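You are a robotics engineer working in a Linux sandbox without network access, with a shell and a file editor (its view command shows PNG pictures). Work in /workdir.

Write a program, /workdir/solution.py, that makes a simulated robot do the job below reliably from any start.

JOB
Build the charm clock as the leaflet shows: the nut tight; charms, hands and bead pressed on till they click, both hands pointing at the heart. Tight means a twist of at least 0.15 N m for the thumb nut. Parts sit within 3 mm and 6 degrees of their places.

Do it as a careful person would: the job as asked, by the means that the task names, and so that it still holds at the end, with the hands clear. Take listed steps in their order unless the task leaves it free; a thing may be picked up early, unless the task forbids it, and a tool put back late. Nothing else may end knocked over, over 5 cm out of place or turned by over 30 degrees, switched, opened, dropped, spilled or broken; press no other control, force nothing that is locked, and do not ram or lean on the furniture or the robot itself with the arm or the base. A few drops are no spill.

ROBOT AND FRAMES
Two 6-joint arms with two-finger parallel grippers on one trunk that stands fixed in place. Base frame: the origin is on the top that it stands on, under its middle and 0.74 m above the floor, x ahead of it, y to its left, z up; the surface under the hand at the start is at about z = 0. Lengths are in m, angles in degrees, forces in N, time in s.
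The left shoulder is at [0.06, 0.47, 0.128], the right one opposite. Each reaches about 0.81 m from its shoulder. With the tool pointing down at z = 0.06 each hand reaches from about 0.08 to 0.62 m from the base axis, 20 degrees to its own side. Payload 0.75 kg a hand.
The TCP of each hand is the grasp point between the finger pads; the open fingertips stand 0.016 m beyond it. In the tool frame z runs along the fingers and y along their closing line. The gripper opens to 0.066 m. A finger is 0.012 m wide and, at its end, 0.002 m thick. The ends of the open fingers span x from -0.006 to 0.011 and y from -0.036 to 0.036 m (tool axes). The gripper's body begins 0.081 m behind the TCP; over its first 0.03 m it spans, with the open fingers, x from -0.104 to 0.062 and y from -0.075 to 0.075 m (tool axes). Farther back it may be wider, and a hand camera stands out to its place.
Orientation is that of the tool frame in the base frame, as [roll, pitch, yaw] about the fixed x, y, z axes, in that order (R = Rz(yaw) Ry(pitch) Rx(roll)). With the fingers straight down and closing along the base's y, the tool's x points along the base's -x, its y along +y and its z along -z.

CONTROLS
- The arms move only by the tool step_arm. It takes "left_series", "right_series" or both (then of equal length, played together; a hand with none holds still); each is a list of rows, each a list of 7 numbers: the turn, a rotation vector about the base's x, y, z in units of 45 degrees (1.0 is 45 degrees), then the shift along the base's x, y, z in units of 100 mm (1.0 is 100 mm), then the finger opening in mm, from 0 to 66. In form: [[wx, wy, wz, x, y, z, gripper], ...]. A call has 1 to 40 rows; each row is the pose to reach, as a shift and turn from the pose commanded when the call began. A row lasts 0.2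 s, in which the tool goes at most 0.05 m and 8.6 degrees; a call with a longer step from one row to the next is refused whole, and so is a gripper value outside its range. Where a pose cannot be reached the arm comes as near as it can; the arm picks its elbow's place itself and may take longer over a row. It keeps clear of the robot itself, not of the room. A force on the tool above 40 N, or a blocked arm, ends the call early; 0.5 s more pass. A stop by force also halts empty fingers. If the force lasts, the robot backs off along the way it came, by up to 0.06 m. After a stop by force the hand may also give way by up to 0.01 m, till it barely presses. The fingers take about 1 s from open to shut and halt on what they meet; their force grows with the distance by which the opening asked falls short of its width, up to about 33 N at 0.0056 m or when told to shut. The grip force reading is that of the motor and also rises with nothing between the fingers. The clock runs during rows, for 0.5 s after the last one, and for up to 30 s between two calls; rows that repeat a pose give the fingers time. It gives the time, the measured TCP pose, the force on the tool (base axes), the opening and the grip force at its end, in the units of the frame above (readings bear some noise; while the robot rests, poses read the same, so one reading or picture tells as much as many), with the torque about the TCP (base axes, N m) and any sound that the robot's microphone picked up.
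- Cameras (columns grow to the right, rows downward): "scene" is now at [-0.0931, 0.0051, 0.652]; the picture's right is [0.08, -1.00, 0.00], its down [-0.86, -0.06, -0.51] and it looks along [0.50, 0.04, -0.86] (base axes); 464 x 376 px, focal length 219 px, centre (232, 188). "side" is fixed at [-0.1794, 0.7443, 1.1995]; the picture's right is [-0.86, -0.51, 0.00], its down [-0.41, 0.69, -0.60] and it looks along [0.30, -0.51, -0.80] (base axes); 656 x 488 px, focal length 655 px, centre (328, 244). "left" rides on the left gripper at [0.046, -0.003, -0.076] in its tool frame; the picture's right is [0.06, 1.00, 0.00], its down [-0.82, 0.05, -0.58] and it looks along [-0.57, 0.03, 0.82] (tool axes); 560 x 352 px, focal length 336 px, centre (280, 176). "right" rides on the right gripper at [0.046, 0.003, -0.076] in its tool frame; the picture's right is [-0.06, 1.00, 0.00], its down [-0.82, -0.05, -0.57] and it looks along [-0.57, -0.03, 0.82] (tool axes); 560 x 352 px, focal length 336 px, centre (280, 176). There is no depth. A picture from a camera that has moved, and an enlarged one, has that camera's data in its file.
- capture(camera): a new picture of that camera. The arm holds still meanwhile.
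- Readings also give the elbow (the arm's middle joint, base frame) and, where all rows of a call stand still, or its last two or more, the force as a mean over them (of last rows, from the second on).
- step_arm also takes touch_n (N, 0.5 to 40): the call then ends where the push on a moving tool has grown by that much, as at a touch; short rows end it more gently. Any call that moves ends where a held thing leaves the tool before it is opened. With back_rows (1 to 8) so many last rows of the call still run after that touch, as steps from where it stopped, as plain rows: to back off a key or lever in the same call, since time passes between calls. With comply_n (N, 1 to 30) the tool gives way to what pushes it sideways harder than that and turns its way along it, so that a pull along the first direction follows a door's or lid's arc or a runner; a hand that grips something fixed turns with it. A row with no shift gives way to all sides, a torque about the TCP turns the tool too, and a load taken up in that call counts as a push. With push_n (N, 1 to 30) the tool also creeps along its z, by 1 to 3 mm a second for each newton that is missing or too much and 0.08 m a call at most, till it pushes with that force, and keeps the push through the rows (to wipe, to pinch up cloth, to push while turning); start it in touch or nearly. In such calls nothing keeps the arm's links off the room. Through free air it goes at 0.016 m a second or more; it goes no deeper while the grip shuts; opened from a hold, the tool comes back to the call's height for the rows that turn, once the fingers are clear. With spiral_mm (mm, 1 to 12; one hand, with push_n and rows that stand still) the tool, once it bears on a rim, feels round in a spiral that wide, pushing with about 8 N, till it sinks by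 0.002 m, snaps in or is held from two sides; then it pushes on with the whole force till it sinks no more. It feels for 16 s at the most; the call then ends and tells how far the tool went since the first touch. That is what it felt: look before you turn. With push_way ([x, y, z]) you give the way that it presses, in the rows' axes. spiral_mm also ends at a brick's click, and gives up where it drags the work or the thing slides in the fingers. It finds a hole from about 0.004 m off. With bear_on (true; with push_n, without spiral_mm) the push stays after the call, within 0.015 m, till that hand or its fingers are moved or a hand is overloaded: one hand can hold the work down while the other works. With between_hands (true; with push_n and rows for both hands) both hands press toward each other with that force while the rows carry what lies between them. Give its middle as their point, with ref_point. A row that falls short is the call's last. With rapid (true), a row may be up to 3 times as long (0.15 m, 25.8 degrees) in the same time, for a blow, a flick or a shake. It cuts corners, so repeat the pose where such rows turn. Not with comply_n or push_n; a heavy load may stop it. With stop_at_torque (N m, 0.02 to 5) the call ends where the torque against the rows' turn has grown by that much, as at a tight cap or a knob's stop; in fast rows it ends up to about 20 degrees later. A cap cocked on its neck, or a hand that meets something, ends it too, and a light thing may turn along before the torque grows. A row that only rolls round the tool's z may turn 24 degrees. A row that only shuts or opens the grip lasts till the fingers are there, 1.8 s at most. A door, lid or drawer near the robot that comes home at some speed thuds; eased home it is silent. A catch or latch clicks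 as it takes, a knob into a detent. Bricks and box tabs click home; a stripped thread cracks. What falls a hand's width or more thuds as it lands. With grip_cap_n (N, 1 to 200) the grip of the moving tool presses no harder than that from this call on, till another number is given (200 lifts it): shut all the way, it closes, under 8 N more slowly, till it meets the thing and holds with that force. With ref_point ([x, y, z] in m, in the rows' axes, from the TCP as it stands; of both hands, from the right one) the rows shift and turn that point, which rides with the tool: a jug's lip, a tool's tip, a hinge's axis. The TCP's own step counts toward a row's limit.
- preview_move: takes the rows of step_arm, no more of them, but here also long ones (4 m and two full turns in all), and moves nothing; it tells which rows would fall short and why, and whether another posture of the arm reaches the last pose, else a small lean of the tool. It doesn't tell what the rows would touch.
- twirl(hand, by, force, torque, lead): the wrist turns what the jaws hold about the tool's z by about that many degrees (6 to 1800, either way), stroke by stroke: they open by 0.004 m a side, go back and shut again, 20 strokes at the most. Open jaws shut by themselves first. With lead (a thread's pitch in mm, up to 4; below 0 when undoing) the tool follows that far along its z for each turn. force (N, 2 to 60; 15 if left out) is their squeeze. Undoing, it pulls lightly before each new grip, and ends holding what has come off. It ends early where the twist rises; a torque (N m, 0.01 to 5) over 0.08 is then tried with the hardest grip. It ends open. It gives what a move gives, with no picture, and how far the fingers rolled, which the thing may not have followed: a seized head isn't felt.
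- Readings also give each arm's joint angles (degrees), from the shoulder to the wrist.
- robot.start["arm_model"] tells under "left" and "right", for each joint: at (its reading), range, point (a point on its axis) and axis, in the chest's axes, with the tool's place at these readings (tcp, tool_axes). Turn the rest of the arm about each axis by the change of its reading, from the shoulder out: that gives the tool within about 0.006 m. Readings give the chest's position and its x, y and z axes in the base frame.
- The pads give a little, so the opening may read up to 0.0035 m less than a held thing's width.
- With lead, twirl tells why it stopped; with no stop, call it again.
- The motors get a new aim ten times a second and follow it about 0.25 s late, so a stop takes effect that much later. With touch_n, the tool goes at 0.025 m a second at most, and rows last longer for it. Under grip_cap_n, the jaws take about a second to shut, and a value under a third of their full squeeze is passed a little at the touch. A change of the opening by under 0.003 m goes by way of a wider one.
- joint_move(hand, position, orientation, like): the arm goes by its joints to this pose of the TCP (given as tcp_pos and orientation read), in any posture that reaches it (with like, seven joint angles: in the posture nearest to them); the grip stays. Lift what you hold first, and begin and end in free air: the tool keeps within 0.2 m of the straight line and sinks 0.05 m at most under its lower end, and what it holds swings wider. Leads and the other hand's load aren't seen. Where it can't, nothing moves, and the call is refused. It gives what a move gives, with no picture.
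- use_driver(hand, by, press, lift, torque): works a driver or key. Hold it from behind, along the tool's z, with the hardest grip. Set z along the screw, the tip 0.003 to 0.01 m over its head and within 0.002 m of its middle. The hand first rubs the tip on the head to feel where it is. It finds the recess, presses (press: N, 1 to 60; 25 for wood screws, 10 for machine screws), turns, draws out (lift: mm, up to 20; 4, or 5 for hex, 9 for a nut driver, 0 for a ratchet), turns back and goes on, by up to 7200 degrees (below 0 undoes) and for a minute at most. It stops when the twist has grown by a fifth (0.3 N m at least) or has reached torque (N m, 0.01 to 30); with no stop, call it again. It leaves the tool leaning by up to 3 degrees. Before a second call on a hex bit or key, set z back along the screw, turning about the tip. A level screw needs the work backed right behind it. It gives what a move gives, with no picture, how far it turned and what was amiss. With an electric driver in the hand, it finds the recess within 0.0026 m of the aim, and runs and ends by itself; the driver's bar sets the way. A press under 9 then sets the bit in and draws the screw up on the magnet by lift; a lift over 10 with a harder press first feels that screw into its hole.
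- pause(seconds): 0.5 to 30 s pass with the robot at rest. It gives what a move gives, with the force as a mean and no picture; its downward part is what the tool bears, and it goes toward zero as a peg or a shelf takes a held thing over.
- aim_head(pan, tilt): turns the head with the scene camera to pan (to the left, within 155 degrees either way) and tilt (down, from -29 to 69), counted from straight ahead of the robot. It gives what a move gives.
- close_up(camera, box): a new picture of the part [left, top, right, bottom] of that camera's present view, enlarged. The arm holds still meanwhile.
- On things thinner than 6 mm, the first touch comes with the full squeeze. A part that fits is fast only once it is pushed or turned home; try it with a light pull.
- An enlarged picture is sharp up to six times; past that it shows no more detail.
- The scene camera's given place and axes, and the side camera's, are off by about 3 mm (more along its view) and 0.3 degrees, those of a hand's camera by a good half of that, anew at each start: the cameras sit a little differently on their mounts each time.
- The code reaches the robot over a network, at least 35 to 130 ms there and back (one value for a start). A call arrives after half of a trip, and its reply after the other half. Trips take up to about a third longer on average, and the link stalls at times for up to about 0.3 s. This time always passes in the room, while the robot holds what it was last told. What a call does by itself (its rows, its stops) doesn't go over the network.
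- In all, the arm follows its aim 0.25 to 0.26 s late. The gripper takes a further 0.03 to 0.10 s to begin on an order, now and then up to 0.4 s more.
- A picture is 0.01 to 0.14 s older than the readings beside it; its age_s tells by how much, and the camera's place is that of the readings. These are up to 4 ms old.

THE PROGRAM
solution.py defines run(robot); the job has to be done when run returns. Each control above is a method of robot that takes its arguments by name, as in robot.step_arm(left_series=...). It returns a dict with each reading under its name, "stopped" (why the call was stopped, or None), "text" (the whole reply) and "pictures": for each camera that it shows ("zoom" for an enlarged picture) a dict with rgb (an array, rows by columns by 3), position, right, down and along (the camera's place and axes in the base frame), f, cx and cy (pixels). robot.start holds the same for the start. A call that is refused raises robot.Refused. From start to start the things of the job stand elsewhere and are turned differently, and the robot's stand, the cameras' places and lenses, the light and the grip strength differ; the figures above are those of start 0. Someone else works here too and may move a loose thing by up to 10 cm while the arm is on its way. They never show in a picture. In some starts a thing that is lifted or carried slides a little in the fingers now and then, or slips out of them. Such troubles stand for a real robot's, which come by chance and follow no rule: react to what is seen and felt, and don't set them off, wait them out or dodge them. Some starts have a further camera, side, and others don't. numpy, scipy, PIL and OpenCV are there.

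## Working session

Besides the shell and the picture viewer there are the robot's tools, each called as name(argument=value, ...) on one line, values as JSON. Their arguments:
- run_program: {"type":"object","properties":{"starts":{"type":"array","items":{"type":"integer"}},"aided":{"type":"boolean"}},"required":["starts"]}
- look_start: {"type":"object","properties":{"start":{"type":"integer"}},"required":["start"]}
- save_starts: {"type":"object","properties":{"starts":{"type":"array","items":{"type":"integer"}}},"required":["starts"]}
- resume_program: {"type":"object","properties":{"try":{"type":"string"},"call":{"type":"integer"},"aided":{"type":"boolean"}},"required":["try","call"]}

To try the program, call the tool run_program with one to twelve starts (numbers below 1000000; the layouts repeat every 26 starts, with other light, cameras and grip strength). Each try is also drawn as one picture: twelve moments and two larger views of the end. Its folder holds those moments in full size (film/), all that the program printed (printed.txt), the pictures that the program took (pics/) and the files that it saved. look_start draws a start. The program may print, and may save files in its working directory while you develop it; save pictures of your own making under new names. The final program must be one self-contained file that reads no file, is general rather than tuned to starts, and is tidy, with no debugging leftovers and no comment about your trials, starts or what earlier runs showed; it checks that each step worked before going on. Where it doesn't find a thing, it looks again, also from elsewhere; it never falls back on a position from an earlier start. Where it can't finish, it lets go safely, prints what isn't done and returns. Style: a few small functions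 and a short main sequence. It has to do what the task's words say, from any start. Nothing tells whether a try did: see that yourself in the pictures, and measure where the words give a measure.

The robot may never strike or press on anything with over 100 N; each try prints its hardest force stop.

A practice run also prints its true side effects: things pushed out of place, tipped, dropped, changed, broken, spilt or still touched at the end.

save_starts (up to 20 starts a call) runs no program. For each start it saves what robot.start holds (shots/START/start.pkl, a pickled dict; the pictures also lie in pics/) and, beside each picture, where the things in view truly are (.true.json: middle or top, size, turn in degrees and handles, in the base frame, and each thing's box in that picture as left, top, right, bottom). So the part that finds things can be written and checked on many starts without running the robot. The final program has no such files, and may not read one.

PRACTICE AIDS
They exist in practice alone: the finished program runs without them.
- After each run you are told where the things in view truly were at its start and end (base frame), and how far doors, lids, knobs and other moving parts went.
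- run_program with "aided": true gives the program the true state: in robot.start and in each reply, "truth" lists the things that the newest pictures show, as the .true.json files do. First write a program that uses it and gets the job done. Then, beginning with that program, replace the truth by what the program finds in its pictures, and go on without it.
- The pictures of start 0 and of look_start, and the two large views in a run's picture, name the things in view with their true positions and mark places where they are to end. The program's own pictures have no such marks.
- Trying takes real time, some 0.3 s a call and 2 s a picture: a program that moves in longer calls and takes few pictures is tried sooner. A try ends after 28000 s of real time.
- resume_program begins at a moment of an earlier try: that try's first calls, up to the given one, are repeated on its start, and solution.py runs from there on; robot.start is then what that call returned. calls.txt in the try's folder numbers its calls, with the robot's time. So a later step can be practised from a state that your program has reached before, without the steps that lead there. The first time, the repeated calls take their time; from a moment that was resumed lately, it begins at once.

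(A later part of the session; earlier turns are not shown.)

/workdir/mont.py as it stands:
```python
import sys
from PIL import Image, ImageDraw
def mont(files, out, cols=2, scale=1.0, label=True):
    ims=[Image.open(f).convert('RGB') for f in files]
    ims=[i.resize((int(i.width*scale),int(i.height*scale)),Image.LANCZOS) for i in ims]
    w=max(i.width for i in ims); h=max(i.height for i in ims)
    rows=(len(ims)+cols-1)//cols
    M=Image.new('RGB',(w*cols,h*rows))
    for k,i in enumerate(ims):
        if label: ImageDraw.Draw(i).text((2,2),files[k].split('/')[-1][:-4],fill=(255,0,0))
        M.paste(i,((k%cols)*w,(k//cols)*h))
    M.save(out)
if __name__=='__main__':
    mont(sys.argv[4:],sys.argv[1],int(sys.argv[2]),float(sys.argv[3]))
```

View /workdir/runs/060_start1026/film.png

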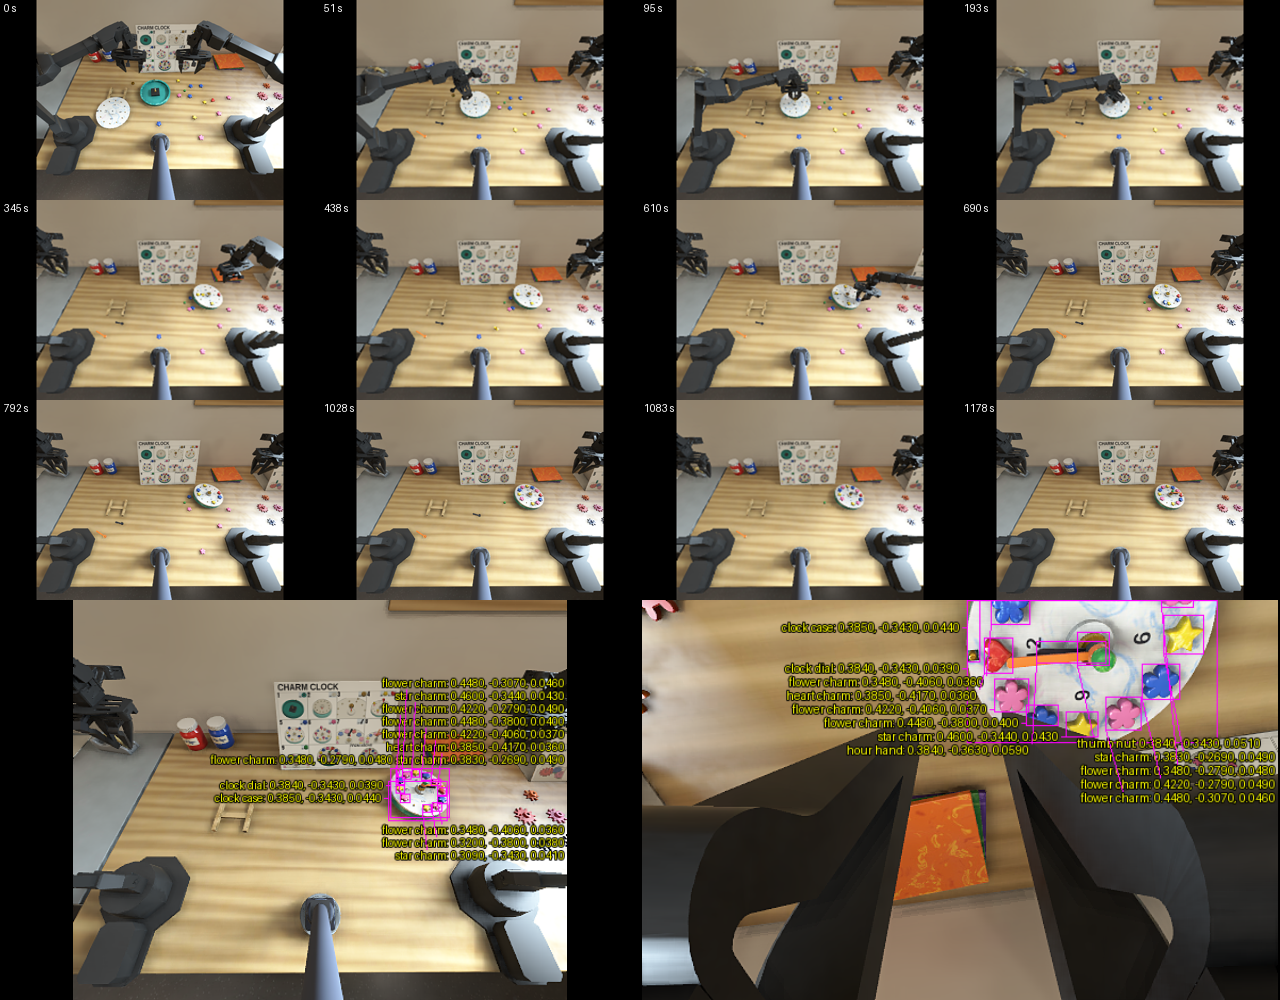

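```bash
cd /workdir; head -5 runs/060_start1026/calls.txt; cat dev/rig.py; cat dev/full.py; cat dev/t14.py; for s in 1026 1036; do ls runs/060_start$s/pics | grep png | sort -n | sed 's/.png//' | tr '\n' ' ' | sed 's/_right/R/g; s/_left/L/g; s/_zoom/z/g; s/_scene/S/g'; echo; done
```

```text
1 2.4 s step_arm
2 4.7 s step_arm
3 4.8 s capture
4 4.9 s capture
5 6.0 s aim_head
"""dev harness: logging, overlays, checkpoints"""
import sys,pickle,os,time,traceback,functools
import numpy as np, cv2
import clock as C
from base import Log
from an import overlay
np.set_printoptions(precision=1, suppress=True, linewidth=200, floatmode='fixed')
R=None; T0=time.time(); fits=[]; OUT=None
def say(*a): print(f'[{R.n}|{R.last["t"]:.0f}s]',*a,file=OUT)
def P(T): return f'{T[:3,3]*1000} y{C.yaw_of(T):.1f} t{C.tilt_of(T):.1f}'
def flush():
    global fits
    if fits:
        v=fits[-1][0]; last={}
        for w,S,T,sh,n,pose in fits:
            if w is v: last[S[0].colour+str(len(S)>3)]=(S,v.pose@np.linalg.inv(pose)@T,sh,n)
        keep=v.blockers,v.mask; v.blockers=[b for b in v.blockers][:4]; v.mask=None
        im=overlay(v,[(S,T,(255,0,0) if len(S)>3 else (0,255,0)) for S,T,sh,n in last.values()],k=1.5)
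        v.blockers,v.mask=keep
        cv2.putText(im,f'{fits[-1][4]} '+' '.join(f'{x[2]:.2f}' for x in last.values()),(4,20),0,0.7,(255,0,255),2)
        os.makedirs('ov',exist_ok=True); cv2.imwrite(f'ov/{fits[-1][4]:04d}.jpg',im[...,::-1])
    fits=[]
def hook(obj,name,after=None,before=None):
    f=getattr(obj,name)
    @functools.wraps(f)
    def g(*a,**k):
        if before: before(*a,**k)
        try: r=f(*a,**k)
        except C.Trouble as e:
            say('!!',name,e); raise
        except (ValueError,cv2.error):
            say('!!!! ARITHMETIC',name); traceback.print_exc(file=OUT); raise
        if after: after(r,*a,**k)
        return r
    setattr(obj,name,g)
def setup(robot):
    global R,OUT
    R=Log(robot); OUT=open('out.txt','w',buffering=1)
    def onfit(r,view,S,*a,**k):
        views=[view]
        if fits and fits[-1][0] is not views[0]: flush()
        if R.log and R.log[-1][1] in('capture','close_up'): fits.append((views[0],S,r[0],r[1],R.n,views[0].pose.copy()))
    hook(C,'fit',onfit)
    st={}
    def bmove(arm,*g,**k): st['a']=arm.tool
    def onmove(r,arm,*g,**k):
        if not g: return
        n=arm.link.now; s,t=C.gap(g[-1],st['a']); s2,t2=C.gap(arm.tool,st['a'])
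        ex=' '.join(str(n.get(k)) for k in ('heard','stopped',arm.side+' hand out of reach, approached as far as the arm can') if n.get(k))
        say(f'   {arm.side[0]} cmd{s*1000}{np.linalg.norm(t):.0f}° got{s2*1000} z{arm.tool[2,3]*1000:.1f} F{np.array(n[arm.side+"_wrist_force"])} Tz{arm.twist:.2f} w{arm.width*1000:.1f}',ex)
    hook(C.Arm,'move',onmove,bmove)
    hook(C.Arm,'twirl',lambda r,arm,a,**k:say(f'   twirl {a:.0f} roll {arm.roll(arm.tool):.1f} z{arm.tool[2,3]*1000:.1f} Fz{arm.push:.1f} Tz{arm.twist:.2f} w{arm.width*1000:.1f}','' if r else 'STOP',arm.link.now.get('heard') or ''))
    hook(C.Arm,'can_reach',lambda r,arm,*g:r or say('  preview',arm.side,g[-1][:3,3]*1000,f"{C.heading_of(g[-1]):.0f}",R.log[-1][3]['text'][25:110]))
    hook(C,'sight',lambda r,v,kind,T,*a:say(' sight',kind,P(r),'d',C.gap(r,T)[0]*1000,f'share {fits[-1][3]:.2f}' if fits else ''))
    def bh(arm,*a): st['h']=arm.held
    hook(C,'see_held',lambda r,arm:say(' held',arm.load.kind,arm.held[:3,3]*1000,'d',C.gap(arm.held,st['h'])[0]*1000,C.gap(arm.held,st['h'])[1],f'share {fits[-1][3]:.2f}' if fits else '','SLID'*int(np.linalg.norm(C.gap(arm.held,st['h'])[0])>0.0025 or np.linalg.norm(C.gap(arm.held,st['h'])[1])>6)),bh)
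    def bc(b,*a,**k): st['c']=b.clock
    hook(C.Bench,'see_clock',lambda r,b,arm,*a,**k:say(' clock',P(b.clock),'d',C.gap(b.clock,st['c'])[0]*1000,'lean',arm.lean,f'share {fits[-1][3]:.2f}' if fits else ''),bc)
    hook(C.Bench,'follow_clock',lambda r,b,*a,**k:say(' follow',P(b.clock),'d',C.gap(b.clock,st['c'])[0]*1000,f'share {fits[-1][3]:.2f}' if fits else ''),bc)
    hook(C.Bench,'find_clock',lambda r,b:say('find_clock',P(b.clock),'leaflet',None if b.leaflet is None else P(b.leaflet)))
    hook(C.Bench,'survey',lambda r,b,*a,**k:say('survey',{k:[(T[:2,3]*1000).round().astype(int).tolist() for T in v] for k,v in b.loose.items()}))
    hook(C.Arm,'find_fingers',lambda r,a:say('mount',a.side,a.mount_error*1000,f'share {fits[-1][3]:.2f}'))
    hook(C,'pick_up',None,lambda b,p:say(f'PICK {p.kind} {p.arm.side} cost {p.cost:.1f} at {P(p.part)} heading {C.heading_of(p.part@p.grip):.0f} tilt {np.degrees(np.arcsin(p.grip[2,0])):.0f} spin {p.spin}'))
    def bl(arm,T,*a,**k): say(' lower from',C.gap(arm.holding_at(T),arm.tool)[0]*1000,C.gap(arm.holding_at(T),arm.tool)[1])
    hook(C,'lower',lambda r,arm,T,*a,**k:say(' lowered to',C.gap(arm.holding_at(T),arm.tool)[0]*1000,C.gap(arm.holding_at(T),arm.tool)[1],f'F{arm.push:.0f}'),bl)
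    hook(C,'set_down',None,lambda b,arm,T:say('SET_DOWN',arm.load.kind,P(T)))
    hook(C,'pin_shows',lambda r,b,T:say('pin_shows',r,P(T)))
    hook(C,'stroke',lambda r,arm,**k:say(f'stroke twist {r:.2f}'))
    hook(C,'take_stock',None,lambda b,*a:say('TAKE_STOCK clicks',b.link.clicks,'done',len(b.done)))
    def pre(b,step): say('STEP',step.name,f'real {time.time()-T0:.0f}s'); checkpoint(b,f'c{R.n}',quiet=True)
    for n in ('seat_dial','fasten_nut','press_fit'): hook(C,n,lambda r,b,step:say('DONE',step.name),pre)
    hook(C.Link,'call',lambda r,l,c,**k:(r.get('stopped') or r.get('heard') not in(None,'snap')) and c=='step_arm' and 'spiral_mm' not in k and 'torque grew' not in str(r.get('stopped')) and say('EVENT',r.get('heard'),r.get('stopped')))
    seen=set()
    def tr(r,l,c,**k):
        for t in r.get('truth') or []:
            key=(t['name'],*np.round(np.array(t['centre'])*100),t['tilt']//10)
            if c=='close_up' and t['tilt']>12 and key not in seen and not any(a.load for a in st['b'].arms): seen.add(key); say('TILTED',t['name'],t['centre'],t['tilt'])
    hook(C.Link,'call',tr)
    hook(C.Bench,'park',None,lambda b,*a:st.__setitem__('b',b))
    def dump(view,model,near,reach,r):
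        os.makedirs('mc',exist_ok=True)
        pickle.dump(dict(rgb=(view.rgb*255).round().astype(np.uint8),pose=view.pose,f=view.f,centre=view.centre,blockers=[(s.rings,s.convex,T) for s,T in view.blockers],done=[C.STEPS.index(s) for s in st['b'].done],near=near,reach=reach,result=r),open(f'mc/{R.n:04d}.pkl','wb'))
    hook(C,'match_clock',lambda r,*a:(r[1]<0.85 and say(f' match {r[1]:.2f}'),dump(*a,r)))
    return R
def checkpoint(b,name,quiet=False):
    r=b.link.robot; b.link.robot=None; keep=b.link.now,b.done
    b.link.now={k:v for k,v in b.link.now.items() if k!='pictures'}; b.done=[C.STEPS.index(s) for s in b.done]
    views=[v for v in (getattr(b.head,'whole',None),*(getattr(a,'seen',None) for a in b.arms)) if v is not None]
    store=[(v,v.rgb,v.maps,v.mask) for v in views]
    for v in views: v.maps={}; v.mask=None; v.rgb=None
    os.makedirs('ck',exist_ok=True); pickle.dump(b,open(f'ck/{name}.pkl','wb')); b.link.robot=r; b.link.now,b.done=keep
    for v,*x in store[::-1]: v.rgb,v.maps,v.mask=x
    if not quiet: say('CHECKPOINT',name,'call',R.n,f'real {time.time()-T0:.0f}s')
def restore(path):
    b=pickle.load(open(path,'rb')); b.link.robot=R; b.done=[C.STEPS[i] for i in b.done]
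    b.link.call('pause',seconds=0.5); return b
def truth(cam,*names,near=None):
    for t in R.capture(camera=cam).get('truth',[]):
        if t['name'] in names or near is not None and np.linalg.norm(np.array(t['centre'][:2])-near[:2])<0.015: say('  TRUTH',t['name'],np.array(t['centre'])*1000,t['yaw'],t['tilt'])
def guarded(f):
    def run(robot):
        setup(robot)
        try: f(R)
        except Exception: traceback.print_exc(file=OUT); traceback.print_exc(limit=-2,file=sys.stdout)
        flush(); R.save(); say(f'END real {time.time()-T0:.0f}s')
    return run
_setup=setup
def setup(robot):
    r=_setup(robot)
    hook(C.Arm,"feel_in",lambda r,arm,*a:say('SPIRAL',arm.link.now.get('heard'),str(arm.link.now.get('stopped'))[30:90]))
    def rel(r,arm,*a): say(' release',f'roll {arm.roll(arm.tool):.1f}')
    hook(C.Arm,'release',rel)
    def aimed(r,b,arm,kind,place,aim):
        import types; plan=types.SimpleNamespace(kind=kind)
        v,S,T=fits[-1][:3]; ts=R.log[-1][3].get('truth') or []
        c=[t['yaw'] for t in ts if t['name'] in('clock case','clock dial')][:1]
        tt=[round(C.wrap(t['yaw']-c[0],C.LOOKS[plan.kind][3])) for t in ts if c and np.linalg.norm(np.array(t['centre'][:2])-T[:2,3])<0.03 and t['name'].split()[0] in plan.kind]
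        say('AIMED',plan.kind,f'{C.yaw_of(C.inv(b.clock@place)@T):.1f} share {fits[-1][3]:.2f} aim {aim:.1f} true',tt)
    hook(C,'see_aim',aimed)
    pl={}
    def bp(b,arm,place): pl.update(n=R.n,c=b.link.clicks); pl['f']=[]
    hook(C,'fit',lambda r,*a,**k:pl.get('f') is not None and pl['f'].append(r[1]))
    hook(C,'try_pull',lambda r,b,arm,place:R.n>pl['n'] and say('PULL',arm.load.kind,'fast' if b.link.clicks>pl['c'] else 'loose',np.round(pl['f'][-4:],2).tolist()),bp)
    def insp(r,b,kind,T):
        ts=[t for t in R.log[-1][3].get('truth') or [] if np.linalg.norm(np.array(t['centre'][:2])-r[:2,3])<0.035]
        say('INSPECT',kind,P(r),[(t['name'],t['yaw'],t['tilt']) for t in ts])
    hook(C,'inspect',insp)
    def hil(r,kind,*ss):
        if len(ss)<2: return
        views=[s[0] for s in ss]; place=[s[1] for s in ss]
        os.makedirs('hl',exist_ok=True); say(f' lies {r[1]:.2f}',P(r[0]))
        pickle.dump(dict(kind=kind,place=place,truth=R.log[-1][3].get('truth'),views=[dict(rgb=(v.rgb*255).round().astype(np.uint8),pose=v.pose,f=v.f,centre=v.centre,blockers=[(s.rings,s.convex,T) for s,T in v.blockers]) for v in views]),open(f'hl/{R.n:04d}_{len(os.listdir("hl"))}.pkl','wb'))
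    hook(C,'how_it_lies',hil)
    hook(C,'look_in_place',lambda r,b,step:step.kind!='dial' and (b.nut_started if step.kind=='nut' else len(b.loose.get(step.kind,[]))==1) and say('INPLACE?',step.name))
    return r
from rig import *
@guarded
def run(robot):
    C.run(robot)
from rig import *
import rig
@guarded
def run(robot):
    C.STEPS[:]=[C.STEPS[i] for i in (0,1,2,3,6,7,10,14,15,16)]
    rng=np.random.default_rng(int(abs(robot.start['left_tcp_pos'][0])*1e4))
    deaf={k:1 for k in ('heart','star','blue flower','hour hand','minute hand','bead') if rng.random()<0.75}
    phantom={'pink flower':1}; cur={}
    class Deaf:
        start=robot.start; Refused=robot.Refused
        def __getattr__(s,n):
            def f(**k):
                r=getattr(robot,n)(**k)
                if r.get('heard')=='snap' and deaf.pop(cur.get('k'),0): say('UNHEARD',cur['k']); r=dict(r,heard=None)
                return r
            return f
    f=C.press_home; tested=set()
    def g(bench,arm,place):
        clicked=bench.clicked
        cur['k']=arm.load.kind
        if cur['k'] not in tested:
            tested.add(cur['k']); arm.unload(); C.line_up(bench,arm,place)
            for _ in range(9):
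                if C.above_seat(bench,arm,place)>0.005 and arm.push<6 and not clicked():
                    s=C.gap(arm.holding_at(bench.clock@place),arm.tool)[0]; arm.move(C.nudged(arm.tool,np.r_[s[:2]*0.6,-0.003]))
            say('EXPECT LOOSE',cur['k'],f'{C.above_seat(bench,arm,place)*1000:.1f}',clicked())
            if phantom.pop(cur['k'],0): bench.link.clicks-=1; say('PHANTOM POP')
        return f(bench,arm,place)
    C.press_home=g
    C.run(Deaf())
000L 000R 000S 000_side 003R 004L 007S 008S 009z 010z 011S 012z 016L 020L 023L 027z 030z 031z 032z 036z 042z 045z 054z 060S 061z 062z 063S 064z 065z 066z 067z 068z 069z 070z 071z 076L 078L 082L 085L 092S 093z 094z 095S 096z 097z 098z 099z 100z 101z 102z 103z 106L 107z 109L 110z 115L 117L 120L 124L 128L 149L 152L 161L 165L 176L 178L 189L 191L 203L 205L 217L 219L 230L 232L 253S 254z 255z 256S 257z 258z 259z 260z 261z 262z 263z 264z 268R 270R 273R 277R 280R 284R 287R 297R 298R 302R 305R 309R 312R 315R 324R 325R 330R 333R 336R 341R 344R 346R 355R 356R 361R 364R 367R 371R 374R 377R 385R 386R 389R 393R 396R 406S 407z 408z 409S 410z 411z 412z 413z 414z 415z 416z 417z 418z 420R 421z 423R 424z 428R 432R 435R 448R 449z 451R 452z 457R 460R 464R 480R 481z 483R 484z 494L 497L 499L 520L 521z 523L 524z 528L 531L 534L 548R 549z 551R 552z 556R 558R 561R 565R 568R 572R 582R 583R 587R 590R 593R 597R 600R 609R 611R 613R 617R 624R 626R 628R 631R 636R 646R 647R 651R 654R 658R 662R 666R 669R 679R 681R 691R 692R 695R 698R 712S 713z 714z 715S 716z 717z 718z 719z 720z 721z 722z 723z 724z 725z 727R 728z 730R 731z 735R 737S 738z 739z 740S 741z 742z 743z 744z 745z 746z 747z 748z 749z 750z 752R 753z 755R 756z 760R 763R 765R 768R 771R 774R 777R 784S 785z 786z 787S 788z 789z 790z 791z 792z 793z 794z 795z 796z 798R 799z 801R 802z 806R 809R 813R 818R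 821R 824R 827R 830R 842R 843R 845S 846z 847z 848z 849z 850z 851z 852z 853z 857R 860R 864R 868R 871R 874R 882R 883R 889R 892R 896R 901R 905R 908R 912R 914R 923R 924R 928R 931R 934R 937R 942R 945R 948R 951R 961R 962R 966R 969R 972R 976R 979R 982R 991R 992R 996R 999R 1002R 1005R 1009R 1012R 1021R 1024R 1026R 1030R 1034R 1043R 1044R 1049L 1051L 1055L 1072R 1075R 1078R 1082R 1087R 1089R 1093R 1108S 1109z 1110z 1111S 1112z 1113z 1114z 1115z 1116z 1117z 1118z 1119z 1121L 1123L 1128R 1131R 1134R 1138R 1142R 1144R 1158R 1159R 1180L 1183L 1186L 1200R 1203R 1207R 1211R 1213R 1218R 1221R 1224R 1228R 1240R 1241R 1245R 1248R 1251R 1256R 1260R 1261z 1265R 1266z 1269R 1270z 1280S 1281z 1282z 
000L 000R 000S 000_side 003R 004L 007S 008S 009z 010z 011S 012z 017L 020L 023L 027z 031z 032z 034z 035z 039z 048z 054S 055z 056z 057S 058z 059z 060z 061z 062z 063z 064z 065z 070L 072L 075L 080L 084L 088L 108R 112R 115R 125R 129R 140R 142R 153R 158R 168R 170R 182R 184R 195R 197R 213S 214z 215z 216S 217z 218z 219z 220z 221z 222z 223z 224z 228R 231R 234R 238R 241R 251R 252R 256R 259R 263R 267R 271R 275R 284R 285R 289R 292R 294R 297R 301R 305R 314R 315R 319R 322R 326R 330R 333R 341R 342R 345R 349R 358S 359z 360z 361S 362z 363z 364z 365z 366z 367z 368z 369z 373R 376R 379R 384R 387R 396R 397R 401R 404R 409R 413R 416R 425R 426R 431R 434R 437R 441R 444R 453R 454R 460R 463R 466R 470R 474R 483R 484R 488R 491R 494R 499R 503R 511R 512R 516R 519R 522R 526R 531R 539R 540R 545R 548R 552R 556R 560R 569R 570R 589R 592R 595R 599R 602R 609R 610R 615R 618R 622R 625R 629R 647R 648R 653L 659L 663L 665L 670L 674L 677L 689L 690L 695R 699R 702R 705R 706z 710R 711z 713R 714z 725S 726z 
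```

```bash
cd /workdir && A=runs/060_start1026/pics; B=runs/060_start1036/pics; python3 mont.py m.png 3 0.8 $A/377_right.png $A/385_right.png $A/386_right.png $A/393_right.png $A/396_right.png $A/407_zoom.png $B/333_right.png $B/342_right.png $B/345_right.png $B/349_right.png $B/359_zoom.png $B/358_scene.png; sed -n 345,385p runs/060_start1026/calls.txt | tr '\n' ';'; echo; sed -n 305,345p runs/060_start1036/calls.txt | tr '\n' ';'
```

```text
345 322.6 s step_arm;346 323.4 s step_arm;347 327.1 s step_arm;348 327.8 s step_arm;349 329.1 s step_arm;350 330.3 s step_arm;351 330.4 s capture;352 330.5 s capture;353 331.3 s step_arm;354 332.0 s step_arm;355 332.1 s capture;356 333.1 s step_arm;357 333.9 s step_arm;358 334.6 s step_arm;359 334.7 s capture;360 335.5 s step_arm;361 336.2 s step_arm;362 336.3 s capture;363 337.2 s step_arm;364 338.2 s step_arm;365 339.2 s step_arm;366 339.9 s step_arm;367 345.4 s step_arm;368 346.4 s step_arm;369 347.5 s step_arm;370 349.0 s step_arm;371 349.1 s capture;372 349.1 s close_up;373 349.8 s close_up;374 349.8 s capture;375 350.0 s close_up;376 350.1 s close_up;377 350.2 s close_up;378 350.2 s close_up;379 350.3 s close_up;380 350.4 s close_up;381 353.0 s close_up;382 353.1 s close_up;383 353.2 s close_up;384 356.3 s step_arm;385 356.3 s capture;
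305 289.5 s step_arm;306 290.5 s step_arm;307 291.6 s step_arm;308 291.7 s capture;309 291.9 s capture;310 292.9 s step_arm;311 293.7 s step_arm;312 293.8 s capture;313 294.6 s step_arm;314 295.4 s step_arm;315 296.1 s step_arm;316 296.2 s capture;317 297.2 s step_arm;318 298.1 s step_arm;319 299.9 s step_arm;320 300.8 s step_arm;321 302.0 s step_arm;322 306.8 s step_arm;323 308.0 s step_arm;324 308.1 s capture;325 308.2 s close_up;326 308.7 s close_up;327 308.8 s capture;328 308.9 s close_up;329 308.9 s close_up;330 309.0 s close_up;331 309.0 s close_up;332 309.1 s close_up;333 309.2 s close_up;334 311.6 s close_up;335 311.6 s close_up;336 312.1 s preview_move;337 312.2 s preview_move;338 316.9 s step_arm;339 317.0 s capture;340 318.0 s step_arm;341 318.8 s step_arm;342 318.8 s capture;343 319.6 s step_arm;344 320.4 s step_arm;345 320.4 s capture;
```

View /workdir/m.png

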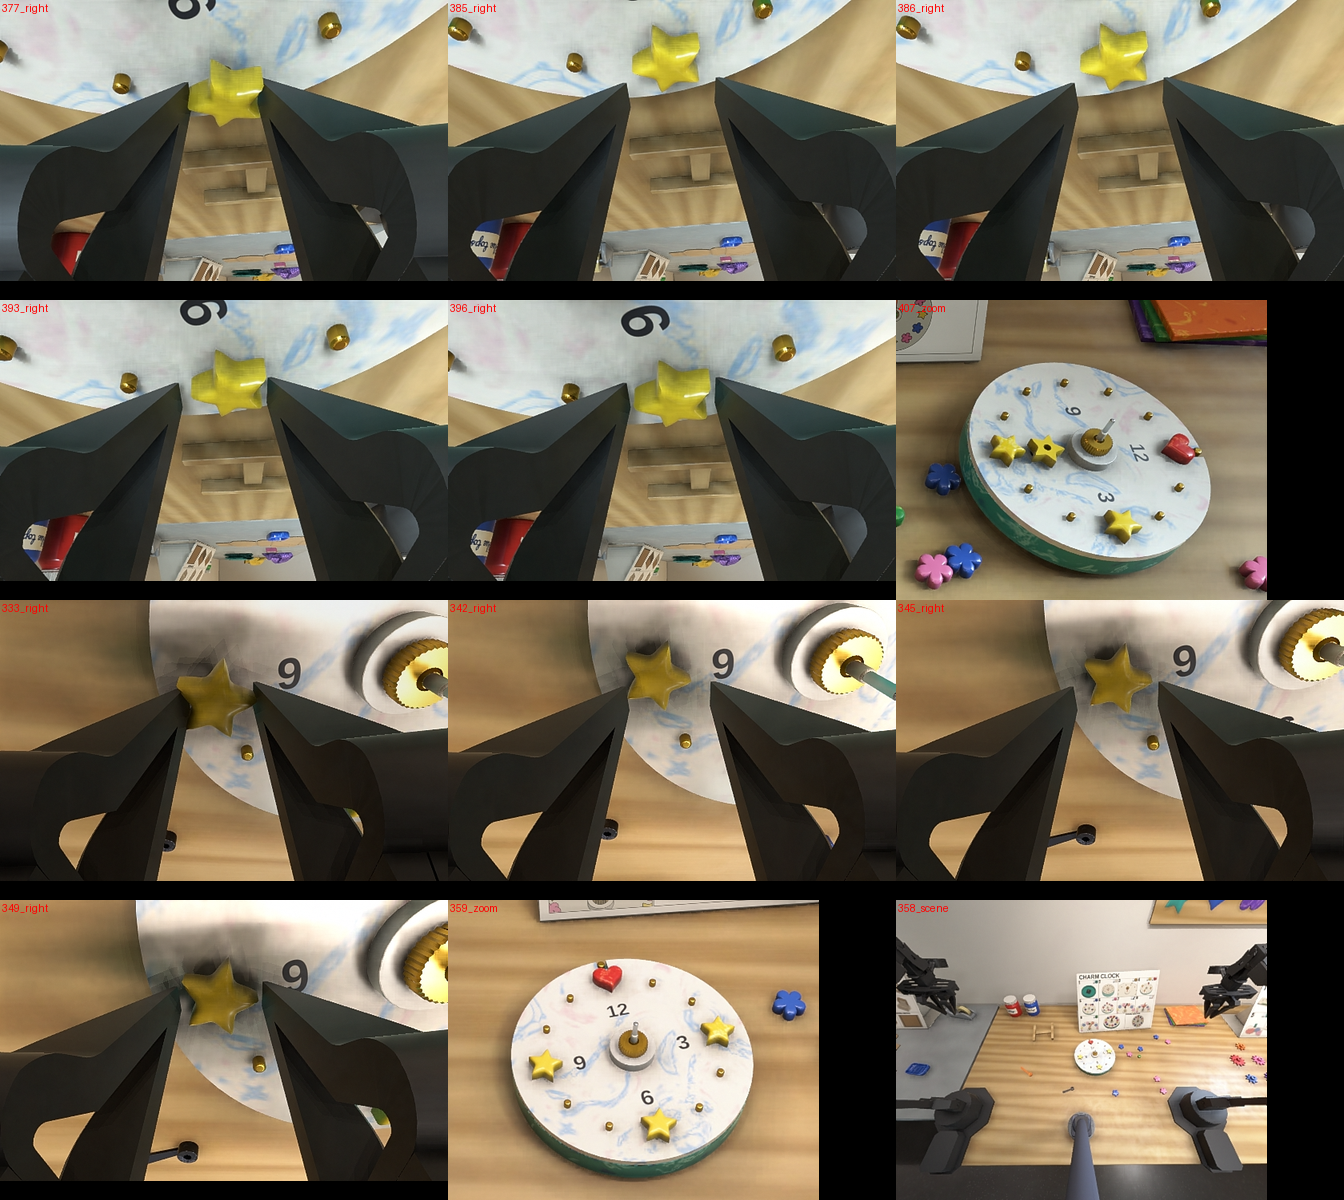

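```bash
cd /workdir && cat > solution.py <<'EOF'
def run(robot):
    print({k: robot.start.get(k) for k in ("t", "heard", "stopped", "right_tcp_pos", "right_width", "right_wrist_force")})
EOF
cat dev/t13.py dev/t12.py; cat dev/unheard2.py dev/pop_t.py
```

```text
from rig import *
@guarded
def run(robot):
    C.STEPS[:]=[C.STEPS[i] for i in (0,1,2,3,4,5,6,7,8,9,14,15,16)]
    rng=np.random.default_rng(int(abs(robot.start['left_tcp_pos'][0])*1e4))
    drop={'star':1,'blue flower':1}
    off={'hour hand':10,'minute hand':10}
    f=C.press_home
    def g(bench,arm,place):
        clicked=bench.clicked
        if drop.pop(arm.load.kind,0):
            a=rng.uniform(130,230)+C.bearing(place[:2,3]); d=rng.uniform(0.012,0.03)
            T=bench.clock@C.nudged(place,(*C.polar(d,a),0))
            bench.travel(arm,arm.holding_at(T,0.05)); arm.settle(arm.holding_at(T,0.015)); say('DROP',arm.load.kind,d); arm.let_go(0.014)
            raise C.Trouble('dropped on purpose')
        o=off.pop(arm.load.kind,0)*rng.choice([-1,1]); o and say('ASKEW',arm.load.kind,o)
        return f(bench,arm,place@C.level(0,0,0,o))
    C.press_home=g
    hook(C,'twist_off',lambda r,arm,*a:say('TWISTED',bool(arm.load)),lambda arm,plan,T,w:say('TWIST',plan.kind))
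    C.run(robot)
from rig import *
@guarded
def run(robot):
    C.STEPS[:]=[C.STEPS[i] for i in (0,1,2,3,6,10,14,15,16)]
    rng=np.random.default_rng(int(abs(robot.start['left_tcp_pos'][0])*1e4))
    off={'heart':rng.choice([8,20,35]),'star':rng.choice([8,20]),'blue flower':rng.choice([8,25]),'pink flower':0,'hour hand':10,'minute hand':8}
    f=C.press_home
    def g(bench,arm,place):
        clicked=bench.clicked
        o=off.pop(arm.load.kind,0)*rng.choice([-1,1]); say('ASKEW',arm.load.kind,o)
        return f(bench,arm,place@C.level(0,0,0,o))
    C.press_home=g
    hook(C,'twist_off',lambda r,arm,*a:say('TWISTED',bool(arm.load)),lambda arm,plan,T,w:say('TWIST',plan.kind))
    C.run(robot)
import re,sys
for d,n in [('036_start163',554),('036_start175',256),('036_start175',837),('036_start180',256),('046_start267',317),('046_start271',915),('046_start274',1037),('046_start278',339),('046_start284',295),('048_start316',397),('048_start316',488),('051_start321',455)]:
    O=open(f'/workdir/runs/{d}/out.txt').read().split('\n')
    print('==',d)
    k=0
    for l in O:
        m=re.match(r'\[(\d+)\|',l)
        if m and n-3<=int(m.group(1))<=n+28 and re.search(r'snap|pop|SPIRAL|lowered|!!|DONE|release|AIMED|clock',l):
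            print('  ',l[:130]); k+=1
            if 'DONE' in l or k>9: break
import glob,re,collections,numpy as np
rows=[]
for f in sorted(glob.glob('runs/04[2-9]_*/out.txt')+glob.glob('runs/05[4-9]*/out.txt')+glob.glob('runs/06*/out.txt')):
    L=open(f).read().split('\n'); pick=None
    for i,l in enumerate(L):
        m=re.search(r'PICK (.*) (left|right) cost (\S+) .* y(\S+) t\S+ heading (\S+) tilt (\S+)',l)
        if m: pick=m.groups(); snap=None
        if 'snap' in l and ('cmd' in l or 'SPIRAL' in l): snap=i
        if ' release roll' in l and pick and snap and i-snap<7:
            seg=[x for x in L[snap:i+4] if 'cmd[' in x or 'SPIRAL' in x]
            pop=[k for k,x in enumerate(seg) if 'pop' in x]
            rows.append((f[5:-8],pick,seg,pop)); snap=None
c=collections.Counter((r[1][0],bool(r[3])) for r in rows); print({k:(c[k,True],c[k,True]+c[k,False]) for k in set(k for k,_ in c)})
import pickle; pickle.dump(rows,open('/tmp/pops.pkl','wb'))
for r in rows:
    if r[3] and 'hand' in r[1][0]:
        print(r[0],r[1][:2],'rel',round((float(r[1][4])-float(r[1][3])+180)%360-180),'tilt',r[1][5])
        for x in r[2][:r[3][0]+1]: print('   ',re.sub(r' +',' ',x)[:110])
```

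resume_program(try="060_start1026", call=367, aided=true)

```text
start 1026: the program ran to its end; ended at 345 s after 0 calls; force stops 0; side effects: none; picture: runs/061_start1026/film.png
truly, at the start (base frame, m): clock case middle [0.326, 0.03, 0.037], turned -85.0 degrees; clock dial middle [0.184, 0.283, 0.021], turned -3.0 degrees; thumb nut middle [0.409, 0.191, 0.005], turned -55.0 degrees; flower charm middle [0.112, 0.007, 0.006], turned 110.0 degrees; star charm middle [0.151, -0.209, 0.006], turned -102.0 degrees; flower charm middle [0.034, -0.227, 0.006], turned -73.0 degrees; heart charm middle [0.268, -0.346, 0.006], turned -29.0 degrees; flower charm middle [0.306, -0.128, 0.006], turned 87.0 degrees; flower charm middle [0.383, -0.216, 0.006], turned -39.0 degrees; star charm middle [0.254, -0.29, 0.006], turned -73.0 degrees; flower charm middle [0.175, -0.361, 0.006], turned 76.0 degrees; flower charm middle [0.3, -0.199, 0.006], turned 100.0 degrees; star charm middle [0.429, -0.133, 0.006], turned -141.0 degrees; flower charm middle [0.384, -0.287, 0.006], turned 53.0 degrees; flower charm middle [0.288, -0.455, 0.006], turned -86.0 degrees; centre bead middle [0.345, -0.17, 0.006], turned -119.0 degrees
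truly, at the end (base frame, m): clock case middle [0.386, -0.331, 0.044], turned -176.0 degrees; clock dial middle [0.385, -0.331, 0.039], turned -176.0 degrees; thumb nut middle [0.385, -0.332, 0.051], turned -177.0 degrees; flower charm middle [0.112, 0.007, 0.006], turned 110.0 degrees; star charm middle [0.379, -0.258, 0.049], turned -176.0 degrees; flower charm middle [0.034, -0.227, 0.006], turned -73.0 degrees; heart charm middle [0.39, -0.405, 0.036], turned -176.0 degrees; flower charm middle [0.292, -0.193, 0.006], turned 106.0 degrees; flower charm middle [0.383, -0.216, 0.006], turned -39.0 degrees; star charm middle [0.31, -0.336, 0.041], turned -176.0 degrees; flower charm middle [0.175, -0.361, 0.006], turned 76.0 degrees; flower charm middle [0.301, -0.218, 0.006], turned 120.0 degrees; star charm middle [0.38, -0.291, 0.046], turned -90.0 degrees; flower charm middle [0.384, -0.287, 0.006], turned 53.0 degrees; flower charm middle [0.288, -0.455, 0.006], turned -86.0 degrees; hour hand middle [0.198, 0.25, 0.005], turned -14.0 degrees
{'t': 345.4, 'heard': None, 'stopped': 'stopped in row 25 (right hand): the held thing left the tool; the commanded pose is now the measured one', 'right_tcp_pos': [0.3241, -0.3267, 0.2482], 'right_width': 0.0, 'right_wrist_force': [-0.2, -1.5, 0.1]}
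```

resume_program(try="060_start1026", call=366, aided=true)

```text
start 1026: the program ran to its end; ended at 340 s after 0 calls; force stops 0; side effects: ck charm6 is still touched; picture: runs/062_start1026/film.png
truly, at the start (base frame, m): clock case middle [0.326, 0.03, 0.037], turned -85.0 degrees; clock dial middle [0.184, 0.283, 0.021], turned -3.0 degrees; thumb nut middle [0.409, 0.191, 0.005], turned -55.0 degrees; flower charm middle [0.112, 0.007, 0.006], turned 110.0 degrees; star charm middle [0.151, -0.209, 0.006], turned -102.0 degrees; flower charm middle [0.034, -0.227, 0.006], turned -73.0 degrees; heart charm middle [0.268, -0.346, 0.006], turned -29.0 degrees; flower charm middle [0.306, -0.128, 0.006], turned 87.0 degrees; flower charm middle [0.383, -0.216, 0.006], turned -39.0 degrees; star charm middle [0.254, -0.29, 0.006], turned -73.0 degrees; flower charm middle [0.175, -0.361, 0.006], turned 76.0 degrees; flower charm middle [0.3, -0.199, 0.006], turned 100.0 degrees; star charm middle [0.429, -0.133, 0.006], turned -141.0 degrees; flower charm middle [0.384, -0.287, 0.006], turned 53.0 degrees; flower charm middle [0.288, -0.455, 0.006], turned -86.0 degrees; centre bead middle [0.345, -0.17, 0.006], turned -119.0 degrees
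truly, at the end (base frame, m): clock case middle [0.319, 0.037, 0.037], turned -83.0 degrees; clock dial middle [0.319, 0.036, 0.032], turned -84.0 degrees; thumb nut middle [0.319, 0.037, 0.044], turned -85.0 degrees; flower charm middle [0.112, 0.007, 0.006], turned 110.0 degrees; star charm middle [0.246, 0.027, 0.036], turned -84.0 degrees; flower charm middle [0.034, -0.227, 0.006], turned -73.0 degrees; heart charm middle [0.393, 0.045, 0.036], turned -84.0 degrees; flower charm middle [0.306, -0.128, 0.006], turned 87.0 degrees; flower charm middle [0.383, -0.216, 0.006], turned -39.0 degrees; star charm middle [0.328, -0.038, 0.036], turned -84.0 degrees; flower charm middle [0.175, -0.361, 0.006], turned 76.0 degrees; flower charm middle [0.3, -0.199, 0.006], turned 100.0 degrees; star charm middle [0.31, 0.109, 0.036], turned -161.0 degrees; flower charm middle [0.384, -0.287, 0.006], turned 53.0 degrees; flower charm middle [0.288, -0.455, 0.006], turned -86.0 degrees; hour hand middle [0.198, 0.25, 0.005], turned -14.0 degrees
{'t': 339.9, 'heard': None, 'stopped': None, 'right_tcp_pos': [0.3084, 0.1083, 0.0465], 'right_width': 0.0249, 'right_wrist_force': [3.0, 4.4, 2.5]}
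```

```bash
cd /workdir; grep -l "TWIST " runs/*/out.txt | wc -l; for f in $(grep -l "TWIST " runs/*/out.txt | tail -7); do echo == $f; awk '/TWIST /{p=1;buf=""} p&&/cmd|EVENT|TWIST/{print substr($0,1,125)} /find_clock/{p=0}' $f | grep -B2 -A3 TWISTED | sed 's/  */ /g' | head -22; done
```

```text
9
== runs/050_start320/out.txt
[288|301s] EVENT pop None
[288|301s] l cmd[ 0.3 -0.4 2.0]9° got[ 0.0 0.0 -0.1] z50.2 F[-1.0 0.0 0.5] Tz-0.01 w21.9 pop
[288|301s] TWISTED True
[289|306s] l cmd[-74.4 352.1 229.8]33° got[-71.5 351.2 226.2] z276.4 F[ 0.3 0.1 -1.7] Tz-0.02 w21.9 
[398|423s] TWIST star
[399|424s] r cmd[ 2.9 2.7 -5.7]0° got[3.7 4.2 9.1] z87.3 F[-4.9 -5.5 -1.6] Tz0.01 w34.6 
--
[405|428s] r cmd[0.0 0.0 0.0]0° got[ 0.6 0.6 -0.4] z52.3 F[-3.6 -5.5 1.0] Tz0.03 w25.1 pop
[406|429s] r cmd[ 0.2 -0.6 2.0]9° got[1.1 0.1 0.4] z52.7 F[1.6 2.2 7.4] Tz-0.25 w24.6 snap
[406|429s] TWISTED True
[407|430s] r cmd[0.0 0.0 6.2]0° got[-0.2 -0.4 0.1] z52.8 F[1.0 1.2 1.2] Tz-0.22 w24.6 
[408|436s] EVENT pop None
[408|436s] r cmd[-141.9 -518.9 227.2]58° got[-138.9 -517.2 233.7] z286.5 F[ 0.2 -0.2 -1.5] Tz0.03 w24.9 pop
--
[560|602s] EVENT pop None
[560|602s] l cmd[ 0.3 -0.5 2.0]9° got[-0.1 -0.2 0.1] z50.4 F[-0.9 0.0 -0.5] Tz0.01 w26.4 pop
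[560|602s] TWISTED True
[561|607s] l cmd[-110.2 360.1 229.6]39° got[-106.4 356.0 232.5] z282.9 F[ 0.0 -0.2 -0.9] Tz0.00 w26.4 
[716|773s] TWIST hour hand
[717|774s] l cmd[ 1.7 -7.1 -2.9]0° got[ 3.2 -6.5 11.9] z100.0 F[-3.0 3.5 -1.8] Tz0.00 w21.9 
--
[727|782s] EVENT pop None
== runs/050_start321/out.txt
[246|262s] EVENT pop None
[246|262s] r cmd[0.8 0.1 2.0]9° got[ 0.5 -0.6 1.1] z47.4 F[-3.1 -2.5 0.1] Tz0.00 w21.5 pop
[246|262s] TWISTED True
[247|267s] r cmd[ -80.1 -419.3 232.6]86° got[ -78.0 -414.1 230.2] z277.6 F[ 0.0 -0.2 -1.6] Tz-0.02 w21.5 
[333|356s] TWIST star
[334|357s] r cmd[ 1.1 1.4 -5.9]2° got[ 2.2 3.3 -1.3] z71.7 F[ 2.7 3.6 -0.6] Tz0.03 w31.1 
--
[343|364s] EVENT pop None
[343|364s] r cmd[-0.4 0.4 2.0]9° got[-1.8 -0.7 0.1] z49.7 F[-0.2 0.3 -1.1] Tz0.01 w24.4 pop
[343|364s] TWISTED True
[344|369s] r cmd[ -11.6 -352.2 230.3]85° got[ -10.1 -348.1 227.7] z277.4 F[ 0.8 0.0 -1.7] Tz0.04 w24.2 
[431|456s] TWIST blue flower
[432|457s] r cmd[ 2.7 2.0 -3.8]3° got[2.8 3.8 0.5] z67.3 F[3.2 4.9 0.0] Tz-0.04 w33.7 
--
[439|462s] EVENT pop None
[439|462s] r cmd[ 0.4 -0.2 2.0]9° got[ 0.0 -0.5 0.2] z50.3 F[-0.2 -2.1 -0.7] Tz0.01 w26.6 pop
[439|462s] TWISTED True
[440|467s] r cmd[ -71.0 -388.0 229.7]75° got[ -68.7 -385.7 228.6] z278.9 F[ 1.3 1.0 -1.0] Tz-0.03 w26.6 
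[557|584s] TWIST hour hand
[558|586s] l cmd[ 3.6 1.2 -10.4]4° got[ 3.6 0.1 -3.0] z97.0 F[ 0.2 -1.9 1.4] Tz0.02 w21.2 
--
[570|596s] l cmd[-0.0 -0.1 2.0]9° got[0.5 0.6 1.2] z75.5 F[ 2.0 -2.6 5.9] Tz0.11 w14.5 
== runs/051_start312/out.txt
[582|569s] EVENT pop None
[582|569s] l cmd[ 0.0 -0.5 2.0]9° got[-0.2 0.0 0.1] z71.3 F[ 1.6 -0.9 0.7] Tz-0.02 w15.0 pop
[582|569s] TWISTED True
[584|576s] l cmd[ 6.1 454.9 208.7]175° got[ 8.3 451.3 217.7] z289.0 F[ 0.2 -0.2 -1.5] Tz0.01 w15.0 
== runs/051_start321/out.txt
[660|659s] EVENT pop None
[660|659s] r cmd[-1.1 4.0 2.3]12° got[-1.2 1.9 7.9] z79.5 F[-2.6 -4.3 -0.3] Tz0.01 w14.2 pop
[660|659s] TWISTED True
[661|664s] r cmd[ 4.6 -417.9 200.5]25° got[ 3.7 -413.3 202.9] z282.4 F[-1.9 0.1 -2.0] Tz-0.02 w14.2 
[757|767s] TWIST minute hand
[758|769s] l cmd[ 3.3 1.5 -12.2]3° got[ 5.4 1.8 -16.8] z96.7 F[ 2.2 -7.1 1.0] Tz0.05 w21.0 
== runs/051_start324/out.txt
[611|633s] EVENT pop None
[611|633s] l cmd[-0.2 0.6 2.0]9° got[ 0.0 0.2 -0.5] z66.5 F[ 2.7 -2.4 4.0] Tz-0.03 w14.7 pop
[611|633s] TWISTED True
[612|639s] l cmd[ 19.2 435.6 213.5]169° got[ 19.1 433.6 211.5] z278.0 F[ 0.3 1.1 -2.9] Tz0.00 w14.7 
[705|733s] TWIST minute hand
[706|735s] l cmd[ 0.3 -2.2 -5.6]2° got[ 1.7 -3.9 -3.0] z99.6 F[ 3.4 -5.2 0.2] Tz0.02 w21.5 
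--
[714|741s] EVENT pop None
[714|741s] l cmd[-0.0 0.3 2.0]9° got[ 0.3 0.6 -0.4] z78.6 F[ 2.0 -2.4 1.4] Tz-0.02 w14.8 pop
[714|741s] TWISTED True
[715|746s] l cmd[ 14.0 430.5 201.4]9° got[ 14.5 428.0 206.0] z284.6 F[-1.3 -0.4 -2.7] Tz0.03 w14.8 
== runs/051_start332/out.txt
[663|698s] EVENT pop None
[663|698s] r cmd[-0.5 1.9 1.9]6° got[-1.7 -0.6 10.7] z77.4 F[-1.6 -3.6 -0.1] Tz0.01 w14.0 pop
[663|698s] TWISTED True
[664|703s] r cmd[ -66.6 -442.9 202.6]28° got[ -65.0 -437.8 204.8] z282.2 F[-0.2 1.2 -2.5] Tz-0.02 w14.0 
== runs/051_start334/out.txt
[710|775s] EVENT pop None
[710|775s] r cmd[-0.1 -0.4 2.0]9° got[-0.9 -1.9 1.1] z68.2 F[-1.4 -3.8 -1.4] Tz0.04 w14.0 pop
[710|775s] TWISTED True
[711|780s] r cmd[ 13.1 -396.1 211.8]20° got[ 14.2 -392.0 210.1] z278.3 F[ 0.0 -0.1 -1.3] Tz0.04 w14.0 
[801|881s] TWIST minute hand
[802|882s] l cmd[ 1.1 -0.7 -3.8]3° got[ 3.0 -0.8 -0.1] z99.5 F[ 2.2 -6.4 0.4] Tz0.02 w20.8 
--
[810|888s] EVENT pop None
[810|888s] l cmd[-0.2 -0.2 2.0]9° got[-0.3 0.2 13.0] z89.7 F[-1.4 3.4 -2.4] Tz-0.02 w14.0 pop
[810|888s] TWISTED True
[811|894s] l cmd[ 20.5 549.4 190.3]37° got[ 21.9 546.6 196.9] z286.6 F[-1.6 0.3 -2.4] Tz0.01 w13.9 
```

```bash
cd /workdir && cp solution_059.py solution.py; cat dev/base.py | head -40; grep -h "EVENT" runs/*/out.txt | awk '{print $3,$4}' | sort | uniq -c | sort -rn | head; grep -c "PULL" runs/05*/out.txt | grep -v ":0" | tr '\n' ' '; echo; for f in runs/05[3-8]*/out.txt; do grep -q UNHEARD $f || { grep -H "PULL" $f | cut -c6-100; }; done
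```

```text
import numpy as np, pickle, os, sys, time
from scipy.spatial.transform import Rotation as Rot
np.set_printoptions(precision=4, suppress=True, linewidth=160)
SH={'left':np.array([0.06,0.47,0.128]),'right':np.array([0.06,-0.47,0.128])}
def proj(c, p):
    d = np.array(p) - c['position']
    z = d @ c['along']
    return np.stack([c['cx'] + c['f']*(d@c['right'])/z, c['cy'] + c['f']*(d@c['down'])/z],-1)
def down(yaw, tilt=0):
    return Rot.from_euler('z', yaw, degrees=True)*Rot.from_euler('y', -tilt, degrees=True)*Rot.from_euler('xyz',[180,0,180],degrees=True)
class Log:
    def __init__(s, robot):
        s.robot=robot; s.last=robot.start; s.log=[]; s.start=robot.start; s.Refused=robot.Refused; s.n=0
    def __getattr__(s, name):
        def f(**kw):
            s.n+=1
            r=getattr(s.robot,name)(**kw)
            if 'left_tcp_pos' in r: s.last=r
            e={k:v for k,v in r.items() if k!='pictures'}
            e['pictures']={k:{a:b for a,b in v.items() if a!='rgb'} for k,v in r.get('pictures',{}).items()}
            s.log.append((s.n,name,kw,e,{k:v for k,v in s.last.items() if k not in('pictures','text','truth')}))
            return r
        return f
    def save(s): pickle.dump(s.log,open('log.pkl','wb'))
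class Arm:
    def __init__(s, robot, h):
        s.robot, s.h = robot, h; s.g=robot.last[h+'_width']*1000; s.g=min(66,s.g)
    @property
    def p(s): return np.array(s.robot.last[s.h+'_tcp_pos'])
    @property
    def R(s): return Rot.from_euler('xyz', s.robot.last[s.h+'_orientation'], degrees=True)
    def rel(s, d, w=(0,0,0), g=None, step=0.04, hold=1, say=True, **kw):
        g = s.g if g is None else g
        d=np.array(d,float); w=np.array(w,float)
        n = int(max(1, np.ceil(np.linalg.norm(d)/step), np.ceil(np.degrees(np.linalg.norm(w))/8)))
        rows = [list(np.degrees(w)/45*i/n)+list(d*10*i/n)+[g] for i in range(1,n+1)]
        r = s.robot.step_arm(**{s.h+'_series': rows+[rows[-1]]*hold}, **kw)
        s.g=g
        if say: s.say(r)
        return r
    195 pop None
     50 None stopped
     12 thud None
     11 snap stopped
      8 thud stopped
      1 pop, pop
runs/052_start312/out.txt:13 runs/052_start320/out.txt:12 runs/052_start321/out.txt:12 runs/052_start324/out.txt:9 runs/052_start332/out.txt:10 runs/052_start334/out.txt:10 runs/053_start312/out.txt:13 runs/053_start320/out.txt:16 runs/053_start321/out.txt:11 runs/053_start334/out.txt:31 runs/054_start312/out.txt:1 runs/054_start321/out.txt:2 runs/057_start1001/out.txt:2 runs/057_start1009/out.txt:1 runs/057_start1010/out.txt:1 runs/057_start1013/out.txt:1 
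054_start312/out.txt:[416|442s] PULL bead loose [0.92, 0.29, 0.29, 0.28]
054_start321/out.txt:[347|375s] PULL bead loose [0.48, 0.16, 0.16, 0.16]
054_start321/out.txt:[408|452s] PULL bead loose [0.99, 0.05, 0.06, 0.05]
057_start1001/out.txt:[696|626s] PULL hour hand loose [0.95, 0.32, 0.32, 0.32]
057_start1001/out.txt:[723|660s] PULL hour hand loose [0.97, 0.18, 0.19, 0.2]
057_start1009/out.txt:[685|679s] PULL bead loose [0.96, 0.34, 0.34, 0.34]
057_start1010/out.txt:[866|773s] PULL hour hand loose [0.96, 0.17, 0.16, 0.16]
057_start1013/out.txt:[491|471s] PULL blue flower loose [0.98, 0.17, 0.14, 0.19]
```

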